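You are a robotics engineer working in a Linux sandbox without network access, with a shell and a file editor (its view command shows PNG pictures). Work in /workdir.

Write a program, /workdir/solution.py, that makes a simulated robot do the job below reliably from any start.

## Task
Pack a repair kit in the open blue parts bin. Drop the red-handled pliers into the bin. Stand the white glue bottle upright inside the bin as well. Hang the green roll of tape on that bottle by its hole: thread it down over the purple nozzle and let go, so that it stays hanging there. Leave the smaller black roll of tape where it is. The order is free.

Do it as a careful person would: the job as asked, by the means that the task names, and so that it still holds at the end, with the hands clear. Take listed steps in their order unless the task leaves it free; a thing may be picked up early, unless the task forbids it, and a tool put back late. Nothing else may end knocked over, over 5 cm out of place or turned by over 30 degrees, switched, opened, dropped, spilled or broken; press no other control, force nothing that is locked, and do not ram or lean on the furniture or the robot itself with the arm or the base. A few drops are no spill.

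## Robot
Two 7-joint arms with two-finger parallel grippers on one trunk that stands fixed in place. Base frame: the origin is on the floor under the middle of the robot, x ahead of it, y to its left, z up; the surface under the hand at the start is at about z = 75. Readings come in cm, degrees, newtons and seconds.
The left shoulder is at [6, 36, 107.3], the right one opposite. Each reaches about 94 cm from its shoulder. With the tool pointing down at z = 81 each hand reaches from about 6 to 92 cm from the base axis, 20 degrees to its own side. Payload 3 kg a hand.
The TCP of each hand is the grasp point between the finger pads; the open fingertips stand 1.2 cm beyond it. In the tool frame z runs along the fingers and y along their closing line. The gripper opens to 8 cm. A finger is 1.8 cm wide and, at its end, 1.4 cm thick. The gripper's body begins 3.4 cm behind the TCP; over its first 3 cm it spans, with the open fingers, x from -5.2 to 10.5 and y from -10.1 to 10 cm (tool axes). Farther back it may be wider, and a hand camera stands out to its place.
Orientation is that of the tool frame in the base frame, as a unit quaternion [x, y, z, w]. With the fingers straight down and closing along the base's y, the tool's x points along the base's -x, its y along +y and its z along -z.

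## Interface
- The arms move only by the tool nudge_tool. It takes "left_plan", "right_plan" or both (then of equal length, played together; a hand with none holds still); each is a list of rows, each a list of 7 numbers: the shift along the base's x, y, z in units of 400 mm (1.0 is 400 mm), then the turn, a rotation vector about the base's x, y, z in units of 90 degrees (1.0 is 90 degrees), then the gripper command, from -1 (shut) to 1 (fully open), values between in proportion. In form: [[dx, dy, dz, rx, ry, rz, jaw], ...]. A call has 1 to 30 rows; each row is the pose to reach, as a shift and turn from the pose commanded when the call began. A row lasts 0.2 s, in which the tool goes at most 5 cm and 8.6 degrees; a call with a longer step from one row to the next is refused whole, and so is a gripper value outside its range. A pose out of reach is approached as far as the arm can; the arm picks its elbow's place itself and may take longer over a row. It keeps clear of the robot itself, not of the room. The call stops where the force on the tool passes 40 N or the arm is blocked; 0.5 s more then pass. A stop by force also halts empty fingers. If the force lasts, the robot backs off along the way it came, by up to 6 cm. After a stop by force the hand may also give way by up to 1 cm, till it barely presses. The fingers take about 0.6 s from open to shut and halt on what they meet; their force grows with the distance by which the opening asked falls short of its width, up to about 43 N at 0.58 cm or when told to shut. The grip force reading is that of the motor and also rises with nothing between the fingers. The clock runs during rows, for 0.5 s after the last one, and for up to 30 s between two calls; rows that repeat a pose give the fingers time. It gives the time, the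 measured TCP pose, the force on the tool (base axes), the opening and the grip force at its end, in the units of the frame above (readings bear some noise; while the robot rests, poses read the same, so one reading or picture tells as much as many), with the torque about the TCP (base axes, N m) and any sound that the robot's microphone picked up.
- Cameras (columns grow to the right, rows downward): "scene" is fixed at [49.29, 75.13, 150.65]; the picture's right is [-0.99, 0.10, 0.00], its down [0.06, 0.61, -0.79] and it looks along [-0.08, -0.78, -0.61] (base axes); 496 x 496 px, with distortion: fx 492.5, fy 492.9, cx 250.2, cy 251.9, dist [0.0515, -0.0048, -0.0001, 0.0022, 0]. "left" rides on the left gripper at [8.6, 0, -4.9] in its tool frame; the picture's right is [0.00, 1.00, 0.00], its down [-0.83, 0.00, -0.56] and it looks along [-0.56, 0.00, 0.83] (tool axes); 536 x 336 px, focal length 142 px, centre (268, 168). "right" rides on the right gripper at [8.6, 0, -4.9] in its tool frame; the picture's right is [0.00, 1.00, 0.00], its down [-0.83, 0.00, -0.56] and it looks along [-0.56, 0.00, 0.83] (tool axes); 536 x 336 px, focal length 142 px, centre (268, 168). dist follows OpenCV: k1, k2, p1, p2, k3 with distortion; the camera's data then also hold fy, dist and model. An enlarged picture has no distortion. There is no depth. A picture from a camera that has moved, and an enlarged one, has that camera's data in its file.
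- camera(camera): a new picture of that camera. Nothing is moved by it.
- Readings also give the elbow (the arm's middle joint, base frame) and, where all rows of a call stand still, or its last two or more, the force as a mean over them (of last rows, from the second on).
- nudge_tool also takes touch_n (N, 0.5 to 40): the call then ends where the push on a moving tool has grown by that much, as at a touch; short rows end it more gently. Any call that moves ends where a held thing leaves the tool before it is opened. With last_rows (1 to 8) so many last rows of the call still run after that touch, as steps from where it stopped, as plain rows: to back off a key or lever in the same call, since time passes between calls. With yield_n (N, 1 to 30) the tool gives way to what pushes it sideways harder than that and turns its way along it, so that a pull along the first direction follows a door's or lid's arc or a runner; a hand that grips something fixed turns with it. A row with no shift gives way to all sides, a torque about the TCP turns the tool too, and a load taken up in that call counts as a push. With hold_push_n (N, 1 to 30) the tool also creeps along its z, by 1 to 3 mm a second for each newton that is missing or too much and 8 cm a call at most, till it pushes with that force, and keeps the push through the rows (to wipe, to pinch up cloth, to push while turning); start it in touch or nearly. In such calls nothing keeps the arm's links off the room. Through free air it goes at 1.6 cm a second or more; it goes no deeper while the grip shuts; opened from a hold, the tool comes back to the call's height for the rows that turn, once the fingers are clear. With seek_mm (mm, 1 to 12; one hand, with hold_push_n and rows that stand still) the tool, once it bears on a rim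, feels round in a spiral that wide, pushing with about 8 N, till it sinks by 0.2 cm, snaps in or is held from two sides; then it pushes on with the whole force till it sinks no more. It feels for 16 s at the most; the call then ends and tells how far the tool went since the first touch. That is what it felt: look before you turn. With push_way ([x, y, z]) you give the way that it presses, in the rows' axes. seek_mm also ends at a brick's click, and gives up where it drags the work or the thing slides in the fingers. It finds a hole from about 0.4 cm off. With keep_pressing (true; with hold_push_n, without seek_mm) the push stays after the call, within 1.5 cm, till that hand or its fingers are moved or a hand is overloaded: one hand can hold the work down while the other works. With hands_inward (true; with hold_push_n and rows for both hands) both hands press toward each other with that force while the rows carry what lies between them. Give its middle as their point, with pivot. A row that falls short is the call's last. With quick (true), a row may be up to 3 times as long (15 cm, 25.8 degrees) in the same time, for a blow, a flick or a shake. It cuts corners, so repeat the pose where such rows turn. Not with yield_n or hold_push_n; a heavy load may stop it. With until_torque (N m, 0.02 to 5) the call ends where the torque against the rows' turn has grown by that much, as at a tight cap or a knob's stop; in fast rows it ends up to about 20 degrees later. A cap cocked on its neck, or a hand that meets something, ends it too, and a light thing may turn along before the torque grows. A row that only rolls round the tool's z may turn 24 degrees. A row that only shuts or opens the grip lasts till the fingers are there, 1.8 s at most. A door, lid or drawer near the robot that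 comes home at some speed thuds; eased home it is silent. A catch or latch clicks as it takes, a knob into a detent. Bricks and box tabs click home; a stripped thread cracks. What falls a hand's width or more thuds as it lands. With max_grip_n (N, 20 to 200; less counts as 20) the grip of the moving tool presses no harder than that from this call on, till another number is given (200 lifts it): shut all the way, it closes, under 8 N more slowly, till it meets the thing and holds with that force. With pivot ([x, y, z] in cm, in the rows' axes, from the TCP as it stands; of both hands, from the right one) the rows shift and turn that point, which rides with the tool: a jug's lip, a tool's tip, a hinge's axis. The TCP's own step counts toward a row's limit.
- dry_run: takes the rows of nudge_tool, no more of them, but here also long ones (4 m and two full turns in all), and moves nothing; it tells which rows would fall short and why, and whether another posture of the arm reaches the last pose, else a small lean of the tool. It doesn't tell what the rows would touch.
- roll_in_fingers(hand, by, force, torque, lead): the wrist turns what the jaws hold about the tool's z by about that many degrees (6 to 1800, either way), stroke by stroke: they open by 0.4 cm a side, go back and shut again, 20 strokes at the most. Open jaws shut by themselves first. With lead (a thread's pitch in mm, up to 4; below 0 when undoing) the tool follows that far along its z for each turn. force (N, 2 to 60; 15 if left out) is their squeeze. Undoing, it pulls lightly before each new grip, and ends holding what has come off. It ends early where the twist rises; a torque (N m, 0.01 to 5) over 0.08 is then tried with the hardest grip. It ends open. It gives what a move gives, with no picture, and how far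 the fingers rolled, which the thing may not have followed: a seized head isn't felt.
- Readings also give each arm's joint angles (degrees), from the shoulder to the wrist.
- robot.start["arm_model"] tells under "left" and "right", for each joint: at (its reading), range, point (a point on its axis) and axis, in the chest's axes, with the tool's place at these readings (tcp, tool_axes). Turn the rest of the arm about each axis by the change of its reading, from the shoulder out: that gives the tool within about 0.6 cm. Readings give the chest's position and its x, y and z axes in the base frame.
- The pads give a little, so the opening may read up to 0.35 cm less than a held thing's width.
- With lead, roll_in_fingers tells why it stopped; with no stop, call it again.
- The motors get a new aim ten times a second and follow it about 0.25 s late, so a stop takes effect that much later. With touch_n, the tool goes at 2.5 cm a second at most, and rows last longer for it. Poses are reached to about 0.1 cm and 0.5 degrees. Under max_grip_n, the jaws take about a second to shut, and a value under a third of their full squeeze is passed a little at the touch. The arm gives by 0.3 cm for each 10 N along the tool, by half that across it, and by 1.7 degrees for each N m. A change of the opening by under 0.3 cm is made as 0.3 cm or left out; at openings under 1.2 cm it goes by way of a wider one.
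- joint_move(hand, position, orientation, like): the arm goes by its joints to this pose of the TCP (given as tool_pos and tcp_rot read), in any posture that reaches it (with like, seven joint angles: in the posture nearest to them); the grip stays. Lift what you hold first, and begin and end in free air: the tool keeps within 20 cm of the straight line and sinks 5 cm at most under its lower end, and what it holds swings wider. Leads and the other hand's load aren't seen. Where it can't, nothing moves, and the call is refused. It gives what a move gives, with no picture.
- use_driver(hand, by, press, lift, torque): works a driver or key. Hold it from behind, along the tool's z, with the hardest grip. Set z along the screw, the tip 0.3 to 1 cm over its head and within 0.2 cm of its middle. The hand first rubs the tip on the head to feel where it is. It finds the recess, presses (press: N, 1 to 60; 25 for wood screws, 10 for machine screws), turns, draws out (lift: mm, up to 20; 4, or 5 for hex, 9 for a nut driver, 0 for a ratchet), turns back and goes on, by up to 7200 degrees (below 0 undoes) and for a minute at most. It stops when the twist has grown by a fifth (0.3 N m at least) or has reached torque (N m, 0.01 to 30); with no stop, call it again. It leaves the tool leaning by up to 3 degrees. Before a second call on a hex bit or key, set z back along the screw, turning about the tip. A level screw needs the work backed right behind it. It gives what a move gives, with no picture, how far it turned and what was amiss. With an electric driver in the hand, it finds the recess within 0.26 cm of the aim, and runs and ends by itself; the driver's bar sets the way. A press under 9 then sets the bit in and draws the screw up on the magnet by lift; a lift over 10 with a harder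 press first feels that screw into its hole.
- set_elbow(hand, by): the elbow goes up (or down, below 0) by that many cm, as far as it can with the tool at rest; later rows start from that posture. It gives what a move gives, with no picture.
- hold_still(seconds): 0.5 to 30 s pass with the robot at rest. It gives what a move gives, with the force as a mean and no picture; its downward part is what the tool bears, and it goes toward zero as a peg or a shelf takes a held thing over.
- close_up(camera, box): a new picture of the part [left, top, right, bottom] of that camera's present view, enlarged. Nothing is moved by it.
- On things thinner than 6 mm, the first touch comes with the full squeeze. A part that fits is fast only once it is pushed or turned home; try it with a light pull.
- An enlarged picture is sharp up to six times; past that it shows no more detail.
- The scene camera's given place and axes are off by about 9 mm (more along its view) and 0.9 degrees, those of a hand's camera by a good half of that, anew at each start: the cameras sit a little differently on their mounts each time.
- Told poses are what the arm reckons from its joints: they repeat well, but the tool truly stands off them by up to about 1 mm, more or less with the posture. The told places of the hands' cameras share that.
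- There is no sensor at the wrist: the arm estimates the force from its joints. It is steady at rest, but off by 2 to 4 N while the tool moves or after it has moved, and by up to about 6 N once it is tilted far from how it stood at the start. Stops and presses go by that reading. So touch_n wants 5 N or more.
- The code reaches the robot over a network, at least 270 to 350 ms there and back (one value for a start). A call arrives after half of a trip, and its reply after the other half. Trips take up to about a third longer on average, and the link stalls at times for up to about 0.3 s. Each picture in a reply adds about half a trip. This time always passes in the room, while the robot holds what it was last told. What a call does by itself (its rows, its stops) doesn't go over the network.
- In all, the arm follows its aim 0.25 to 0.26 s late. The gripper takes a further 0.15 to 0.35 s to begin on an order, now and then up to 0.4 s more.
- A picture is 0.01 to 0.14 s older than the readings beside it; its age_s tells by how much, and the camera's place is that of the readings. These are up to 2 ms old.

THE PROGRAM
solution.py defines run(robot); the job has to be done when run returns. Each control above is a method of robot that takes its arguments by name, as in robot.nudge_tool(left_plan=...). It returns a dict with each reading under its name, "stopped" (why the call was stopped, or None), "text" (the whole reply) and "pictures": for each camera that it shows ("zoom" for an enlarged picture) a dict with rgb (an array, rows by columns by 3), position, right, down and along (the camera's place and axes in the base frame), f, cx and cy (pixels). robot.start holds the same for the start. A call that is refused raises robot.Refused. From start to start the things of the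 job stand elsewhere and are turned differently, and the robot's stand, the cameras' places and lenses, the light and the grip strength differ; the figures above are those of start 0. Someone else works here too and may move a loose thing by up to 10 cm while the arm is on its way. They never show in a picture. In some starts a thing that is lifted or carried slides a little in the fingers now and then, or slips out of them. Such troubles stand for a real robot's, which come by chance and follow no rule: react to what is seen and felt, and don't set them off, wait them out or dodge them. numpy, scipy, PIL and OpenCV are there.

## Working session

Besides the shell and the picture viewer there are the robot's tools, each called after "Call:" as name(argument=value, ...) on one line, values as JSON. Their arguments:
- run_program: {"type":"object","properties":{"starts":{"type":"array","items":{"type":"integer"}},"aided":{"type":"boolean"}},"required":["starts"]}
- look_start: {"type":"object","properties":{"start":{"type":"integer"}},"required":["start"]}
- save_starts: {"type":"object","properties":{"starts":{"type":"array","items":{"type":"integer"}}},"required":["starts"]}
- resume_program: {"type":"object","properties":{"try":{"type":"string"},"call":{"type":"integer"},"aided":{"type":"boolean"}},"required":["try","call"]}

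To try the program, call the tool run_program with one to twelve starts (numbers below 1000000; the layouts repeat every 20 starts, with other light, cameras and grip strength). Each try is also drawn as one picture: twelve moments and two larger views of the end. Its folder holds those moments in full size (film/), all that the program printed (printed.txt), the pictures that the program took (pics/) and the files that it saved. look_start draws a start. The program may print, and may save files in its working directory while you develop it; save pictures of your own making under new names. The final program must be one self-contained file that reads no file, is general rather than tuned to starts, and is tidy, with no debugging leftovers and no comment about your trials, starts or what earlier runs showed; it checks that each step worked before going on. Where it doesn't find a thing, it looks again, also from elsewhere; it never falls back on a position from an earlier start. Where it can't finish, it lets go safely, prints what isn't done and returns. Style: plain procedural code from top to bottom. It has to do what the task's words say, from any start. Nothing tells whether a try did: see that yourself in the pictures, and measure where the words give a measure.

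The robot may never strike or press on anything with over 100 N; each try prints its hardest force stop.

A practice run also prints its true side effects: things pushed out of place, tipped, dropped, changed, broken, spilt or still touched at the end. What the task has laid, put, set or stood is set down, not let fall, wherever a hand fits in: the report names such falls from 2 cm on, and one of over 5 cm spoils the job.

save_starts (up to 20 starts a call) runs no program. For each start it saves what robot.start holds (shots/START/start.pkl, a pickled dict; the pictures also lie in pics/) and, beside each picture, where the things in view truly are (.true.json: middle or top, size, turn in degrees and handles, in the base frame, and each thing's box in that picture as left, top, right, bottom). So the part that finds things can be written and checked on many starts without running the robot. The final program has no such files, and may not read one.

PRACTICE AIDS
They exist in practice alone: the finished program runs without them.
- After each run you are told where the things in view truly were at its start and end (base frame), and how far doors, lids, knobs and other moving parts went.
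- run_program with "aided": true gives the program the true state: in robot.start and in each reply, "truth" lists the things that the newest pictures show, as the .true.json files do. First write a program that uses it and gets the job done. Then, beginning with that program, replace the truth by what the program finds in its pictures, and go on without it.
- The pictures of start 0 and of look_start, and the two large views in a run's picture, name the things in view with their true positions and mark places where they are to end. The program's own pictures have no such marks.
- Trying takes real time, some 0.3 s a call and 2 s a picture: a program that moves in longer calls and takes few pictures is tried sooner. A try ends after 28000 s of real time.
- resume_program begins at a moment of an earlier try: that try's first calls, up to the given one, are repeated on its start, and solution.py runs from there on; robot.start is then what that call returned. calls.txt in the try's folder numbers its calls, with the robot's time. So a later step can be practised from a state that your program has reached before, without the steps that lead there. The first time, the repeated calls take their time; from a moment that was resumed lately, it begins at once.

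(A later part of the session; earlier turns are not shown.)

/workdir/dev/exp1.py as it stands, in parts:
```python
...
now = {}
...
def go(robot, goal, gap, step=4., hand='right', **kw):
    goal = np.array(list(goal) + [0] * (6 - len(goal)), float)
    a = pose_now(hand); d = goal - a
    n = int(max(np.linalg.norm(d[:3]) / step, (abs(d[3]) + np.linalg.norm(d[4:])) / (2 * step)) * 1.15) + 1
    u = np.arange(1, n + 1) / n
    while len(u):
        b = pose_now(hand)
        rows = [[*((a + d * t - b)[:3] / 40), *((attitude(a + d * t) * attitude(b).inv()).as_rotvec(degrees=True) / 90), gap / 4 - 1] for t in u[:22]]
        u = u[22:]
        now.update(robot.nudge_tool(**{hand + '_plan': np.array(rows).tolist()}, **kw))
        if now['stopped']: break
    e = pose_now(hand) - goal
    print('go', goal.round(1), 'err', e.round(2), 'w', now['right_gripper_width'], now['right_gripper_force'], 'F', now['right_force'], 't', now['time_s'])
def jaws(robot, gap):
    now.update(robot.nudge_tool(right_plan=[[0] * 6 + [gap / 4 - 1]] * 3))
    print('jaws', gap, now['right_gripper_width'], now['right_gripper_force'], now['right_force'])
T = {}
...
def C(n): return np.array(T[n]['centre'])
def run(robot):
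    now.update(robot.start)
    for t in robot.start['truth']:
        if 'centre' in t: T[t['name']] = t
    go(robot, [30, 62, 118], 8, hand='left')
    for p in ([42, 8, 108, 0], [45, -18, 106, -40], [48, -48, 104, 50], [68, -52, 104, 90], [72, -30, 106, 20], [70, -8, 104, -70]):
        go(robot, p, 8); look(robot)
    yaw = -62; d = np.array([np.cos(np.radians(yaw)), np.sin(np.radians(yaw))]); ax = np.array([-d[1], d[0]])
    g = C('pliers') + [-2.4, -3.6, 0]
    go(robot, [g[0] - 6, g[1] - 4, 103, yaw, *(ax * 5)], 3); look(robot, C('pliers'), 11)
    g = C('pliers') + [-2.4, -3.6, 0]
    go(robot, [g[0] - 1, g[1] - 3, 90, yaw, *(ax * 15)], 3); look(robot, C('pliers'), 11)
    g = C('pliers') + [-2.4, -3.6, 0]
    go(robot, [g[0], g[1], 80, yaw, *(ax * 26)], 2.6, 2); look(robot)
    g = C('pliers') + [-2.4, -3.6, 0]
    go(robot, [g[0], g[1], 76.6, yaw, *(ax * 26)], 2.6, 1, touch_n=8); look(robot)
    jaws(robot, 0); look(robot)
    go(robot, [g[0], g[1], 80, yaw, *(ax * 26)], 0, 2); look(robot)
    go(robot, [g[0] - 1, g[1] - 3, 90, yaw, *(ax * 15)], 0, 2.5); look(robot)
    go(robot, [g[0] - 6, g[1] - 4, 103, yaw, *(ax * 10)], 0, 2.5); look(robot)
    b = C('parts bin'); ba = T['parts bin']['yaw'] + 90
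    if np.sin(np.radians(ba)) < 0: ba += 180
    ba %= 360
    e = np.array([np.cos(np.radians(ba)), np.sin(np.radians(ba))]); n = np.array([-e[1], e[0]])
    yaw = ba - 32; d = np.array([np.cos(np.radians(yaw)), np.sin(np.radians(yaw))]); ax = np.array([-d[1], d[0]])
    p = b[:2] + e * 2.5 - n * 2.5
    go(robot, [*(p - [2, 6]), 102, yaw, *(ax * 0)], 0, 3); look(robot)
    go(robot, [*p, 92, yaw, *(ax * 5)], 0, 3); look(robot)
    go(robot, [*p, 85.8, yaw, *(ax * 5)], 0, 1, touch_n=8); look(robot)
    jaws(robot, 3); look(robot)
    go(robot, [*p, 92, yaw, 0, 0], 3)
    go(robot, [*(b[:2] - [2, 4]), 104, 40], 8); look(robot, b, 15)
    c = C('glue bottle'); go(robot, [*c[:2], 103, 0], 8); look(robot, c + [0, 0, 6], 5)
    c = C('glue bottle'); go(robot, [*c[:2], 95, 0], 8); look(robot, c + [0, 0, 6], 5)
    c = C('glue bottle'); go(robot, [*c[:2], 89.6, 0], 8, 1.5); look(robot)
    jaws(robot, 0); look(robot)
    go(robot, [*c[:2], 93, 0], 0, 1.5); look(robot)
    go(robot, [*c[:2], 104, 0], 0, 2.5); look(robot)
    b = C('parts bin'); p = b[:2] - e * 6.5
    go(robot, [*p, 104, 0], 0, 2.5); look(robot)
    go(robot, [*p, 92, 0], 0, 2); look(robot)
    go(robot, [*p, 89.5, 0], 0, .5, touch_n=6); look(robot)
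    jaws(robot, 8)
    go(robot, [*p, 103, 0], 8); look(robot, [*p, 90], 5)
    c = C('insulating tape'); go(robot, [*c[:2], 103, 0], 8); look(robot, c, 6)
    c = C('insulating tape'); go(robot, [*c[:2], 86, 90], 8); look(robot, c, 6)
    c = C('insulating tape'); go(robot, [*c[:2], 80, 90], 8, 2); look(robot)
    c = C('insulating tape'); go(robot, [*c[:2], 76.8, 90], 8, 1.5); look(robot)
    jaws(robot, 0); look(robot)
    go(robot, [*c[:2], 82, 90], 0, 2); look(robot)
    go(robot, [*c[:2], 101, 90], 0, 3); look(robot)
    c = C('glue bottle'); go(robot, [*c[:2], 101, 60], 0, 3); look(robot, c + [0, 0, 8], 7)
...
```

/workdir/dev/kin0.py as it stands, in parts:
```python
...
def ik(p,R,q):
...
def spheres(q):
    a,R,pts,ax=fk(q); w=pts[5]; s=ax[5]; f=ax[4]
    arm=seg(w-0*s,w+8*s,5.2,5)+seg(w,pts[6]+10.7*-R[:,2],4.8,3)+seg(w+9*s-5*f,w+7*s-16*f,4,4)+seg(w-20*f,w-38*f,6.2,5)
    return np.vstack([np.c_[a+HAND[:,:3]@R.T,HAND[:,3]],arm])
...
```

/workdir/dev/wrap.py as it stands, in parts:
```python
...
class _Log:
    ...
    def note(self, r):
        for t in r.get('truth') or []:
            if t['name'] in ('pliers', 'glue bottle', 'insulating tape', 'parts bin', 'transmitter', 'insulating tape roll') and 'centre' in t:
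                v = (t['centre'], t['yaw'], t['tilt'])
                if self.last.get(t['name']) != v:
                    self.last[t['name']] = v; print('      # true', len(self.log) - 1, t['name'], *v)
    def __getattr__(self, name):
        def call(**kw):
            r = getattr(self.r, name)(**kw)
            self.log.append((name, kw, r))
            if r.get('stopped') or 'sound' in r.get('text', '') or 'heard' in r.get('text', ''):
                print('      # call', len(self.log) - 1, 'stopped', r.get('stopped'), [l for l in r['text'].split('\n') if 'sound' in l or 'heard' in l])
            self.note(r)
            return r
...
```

View /tmp/a.png

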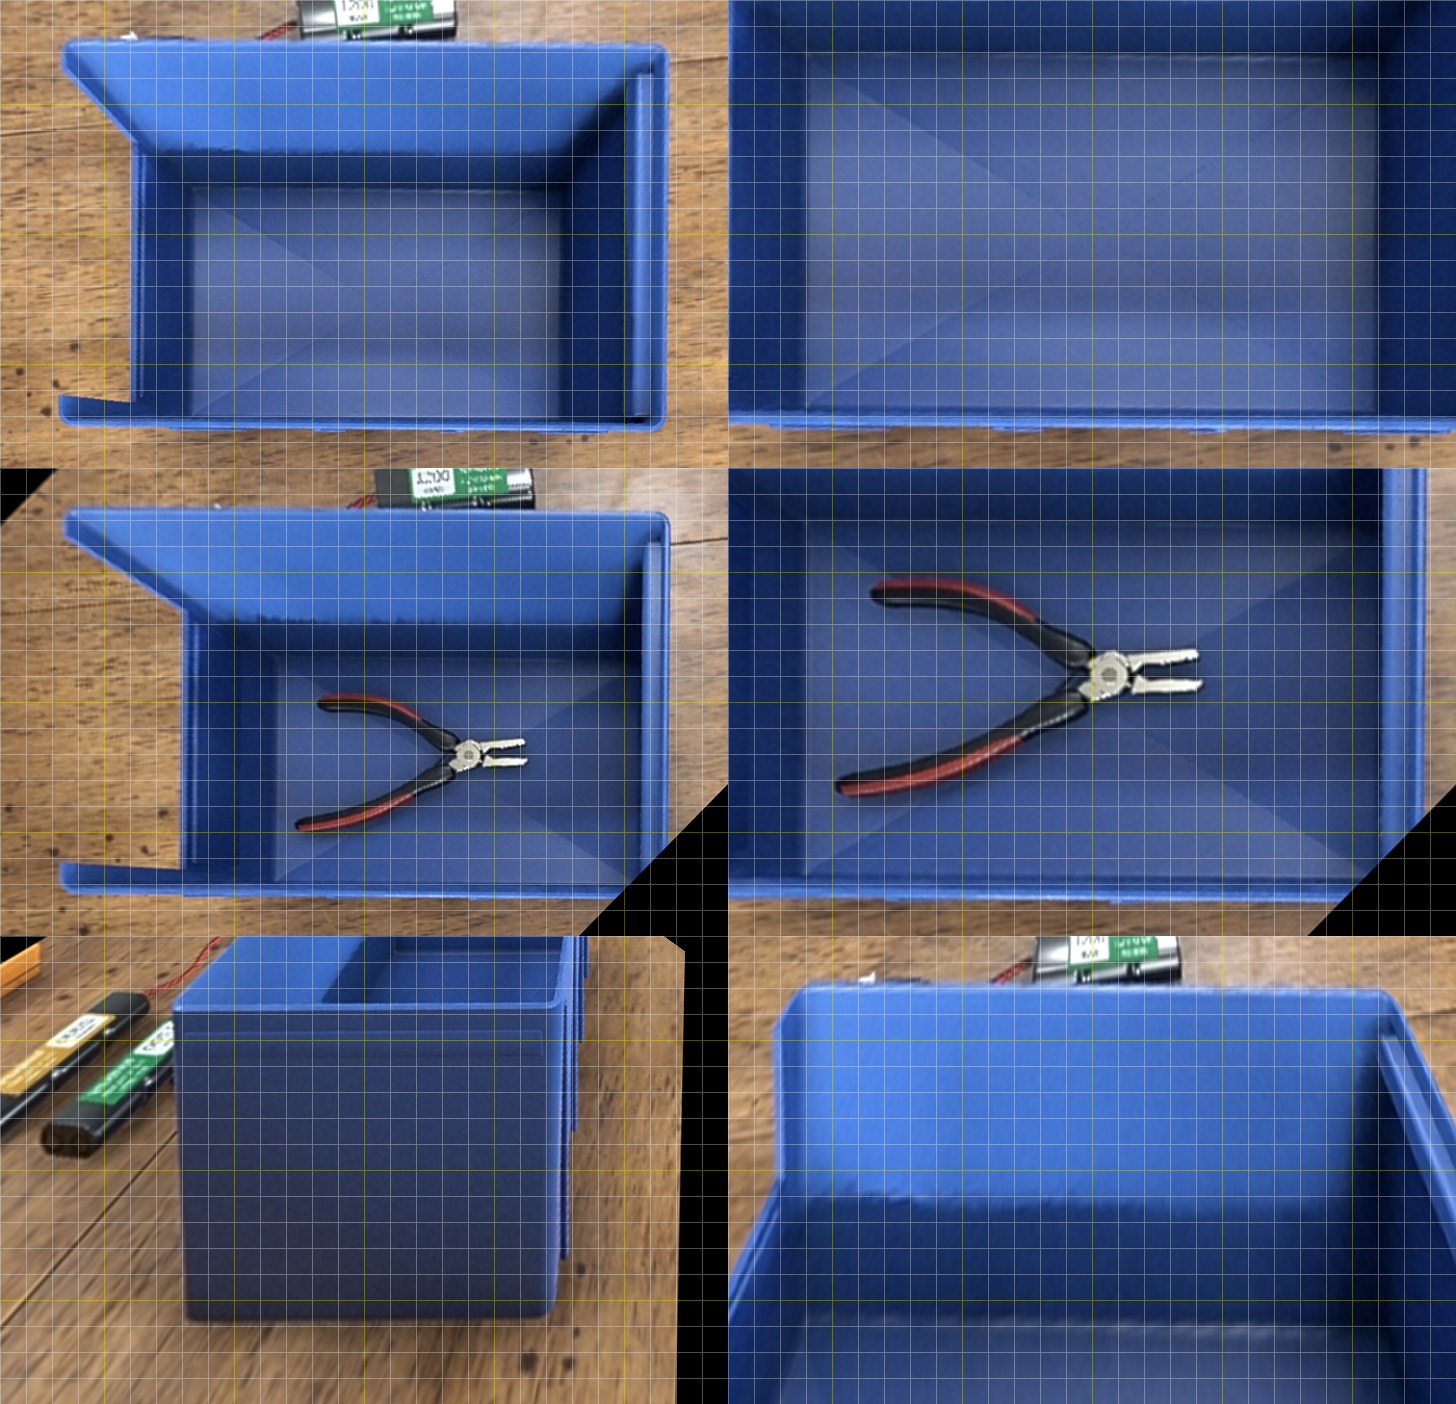

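```bash
cd /workdir; cat > dev/kin2.py <<'E'
from kin0 import *
tx=np.load('dev/tx.npy')
def att(p): return (Rot.from_rotvec([p[4],p[5],0],degrees=True)*Rot.from_euler('z',p[3],degrees=True)*Rot.from_quat([0,1,0,0])).as_matrix()
yaw=-62; ax=np.array([np.sin(np.radians(62)),np.cos(np.radians(62))])
for sh in [(0,0),(5,0),(5,10)]:
  S=np.array([*sh,0]); tree=cKDTree(tx+S); g=np.array([77.5,-35.2,76.6])+S
  for W in ([[0,0,0,*(ax*26)],[0,0,3.4,*(ax*26)],[-1,-3,13.4,*(ax*15)],[-6,-4,26.4,*(ax*5)]],[[0,0,0,*(ax*26)],[0,-1,3.4,*(ax*26)],[0,-7,13.4,*(ax*12)],[-4,-8,26.4,*(ax*0)]],[[0,0,0,*(ax*26)],[0,-1,3.4,*(ax*26)],[1,-5,13.4,20,0],[-3,-6,26.4,10,-5]]):
    W=np.array([[*(g+w[:3]),yaw,*w[3:]] for w in W]); q=np.array([0,50,0,70,0,70,60.]); out=[]
    for a,b in zip(W,W[1:]):
        for t in (0,.25,.5,.75,1):
            p=a+(b-a)*t; q,e=ik(p[:3],att(p),q); sp=spheres(q); d=tree.query(sp[:,:3])[0]-sp[:,3]; out.append('%.1f%s'%(d.min(),'!' if e>.1 else ''))
    print(sh,*out)
E
python3 dev/kin2.py
python3 - <<'E'
s=open('/workdir/dev/exp1.py').read()
s=s.replace("[g[0] - 6, g[1] - 4, 103, yaw, *(ax * 5)]","[g[0] - 4, g[1] - 8, 103, yaw, 0, 0]").replace("[g[0] - 6, g[1] - 4, 103, yaw, *(ax * 10)]","[g[0] - 4, g[1] - 8, 103, yaw, 0, 0]")
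s=s.replace("[g[0] - 1, g[1] - 3, 90, yaw, *(ax * 15)]","[g[0], g[1] - 7, 90, yaw, *(ax * 12)]").replace("[g[0], g[1], 80, yaw","[g[0], g[1] - 1, 80, yaw")
s=s.replace("p = b[:2] + e * 2.5 - n * 2.5","p = b[:2] + e * 3.3 - n * 2.5")
s=s.replace("b = C('parts bin'); p = b[:2] - e * 6.5","b = C('parts bin'); p = b[:2] - e * 7.3; w = (ba + 90 - T['glue bottle']['yaw'] + 45) % 180 - 45")
for z in ('104','92','89.5'): s=s.replace(f"[*p, {z}, 0]",f"[*p, {z}, w]")
s=s.replace("[*p, 103, 0]","[*p, 103, w]").replace("[*p, 89.5, w], 0, .5, touch_n=6","[*p, 89.9, w], 0, .5, touch_n=6")
s=s.replace("    print('go', goal","    if np.abs(e[:3]).max() > .3 or (gap == 0 and now['right_gripper_width'] < .3): print('go', goal").replace("    print('jaws', gap,","    if gap == 0: print('jaws', gap,")
open('/workdir/dev/exp1.py','w').write(s)
w=open('/workdir/dev/wrap.py').read()
w=w.replace("""                v = (t['centre'], t['yaw'], t['tilt'])
                if self.last.get(t['name']) != v:
                    self.last[t['name']] = v; print('      # true', len(self.log) - 1, t['name'], *v)
""","                pass\n").replace("r.get('stopped'), [l","str(r.get('stopped'))[:90], [l")
open('/workdir/dev/wrap.py','w').write(w)
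E
cat dev/exp1.py dev/wrap.py > solution.py
cat > dev/tr.py <<'E'
import sys,glob,pickle,numpy as np
from scipy.spatial.transform import Rotation as Rot
# reports moves of things that the hand did not cause, and in-hand shifts
for k in sys.argv[1:]:
    run=glob.glob(f'/workdir/runs/{int(k):03d}_*')[0]; L=pickle.load(open(run+'/log.pkl','rb')); print(run.split('/')[-1])
    last={}; S={}
    for i,(n,kw,r) in enumerate(L):
        S.update(r); p=np.array(S['right_tool_pos']); R=Rot.from_quat(S['right_tcp_rot'])
        if 'right_tool_pos' not in r: continue
        for w in r['text'].split('\n'):
            if not w.startswith(('time','left','right','chest','stopped in')): print('    ',i,w[:120])
        for t in r.get('truth') or []:
            if t['name'] in ('pliers','glue bottle','insulating tape','parts bin','transmitter','insulating tape roll') and 'centre' in t:
                c=np.array(t['centre']); h=R.inv().apply(c-p); held=S['right_gripper_force']>10
                if t['name'] in last:
                    c0,h0,held0,t0,p0=last[t['name']]
                    if np.linalg.norm(c-c0)>.45 and (np.linalg.norm(h-h0)>.25 or not held):
                        print('  ',i,'t',S['time_s'],t['name'],c0,t0['yaw'],'->',c,t['yaw'],'tilt',t['tilt'],'| hand',p0.round(),'->',p.round(),'w',S['right_gripper_width'],('inhand %s->%s'%(h0.round(1),h.round(1))) if held and np.linalg.norm(h)<12 else '')
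                last[t['name']]=(c,h,held,t,p)
E
```

```text
(0, 0) 3.2 2.7 2.3 1.8 1.5 1.5 0.9 1.1 2.0 3.2 3.2 5.0 7.6 10.4 13.3
(0, 0) 3.2 2.7 2.2 1.8 1.5 1.5 1.3 1.7 2.7 4.2 4.2 6.0 8.1 10.4 12.9
(0, 0) 3.2 2.7 2.2 1.8 1.5 1.5 1.4 1.8 3.0 4.7 4.7 6.4 8.5 11.1 13.7
(5, 0) -3.8! -3.1! -2.2! -1.1! -0.0! -0.0! 0.5! 1.1 1.9 3.2 3.2 5.0 7.6 10.4 13.3
(5, 0) -3.8! -3.0! -2.2! -1.2! -0.2! -0.2! 0.0! 1.7 2.7 4.2 4.2 6.0 8.1 10.4 12.9
(5, 0) -3.8! -3.0! -2.2! -1.2! -0.2! -0.2! 0.6! 1.8 3.0 4.6 4.6 6.4 8.5 11.1 13.7
(5, 10) -3.3! -2.1! -0.8! 0.3! 1.5! 1.5! 0.9 1.1 2.0 3.2 3.2 5.0 7.6 10.4 13.3
(5, 10) -3.3! -2.0! -0.6! 0.7! 2.0! 2.0! 1.3 1.7 2.7 4.2 4.2 6.0 8.1 10.4 12.9
(5, 10) -3.3! -2.0! -0.6! 0.7! 2.0! 2.0! 1.4 1.8 3.0 4.6 4.6 6.4 8.5 11.1 13.7
```

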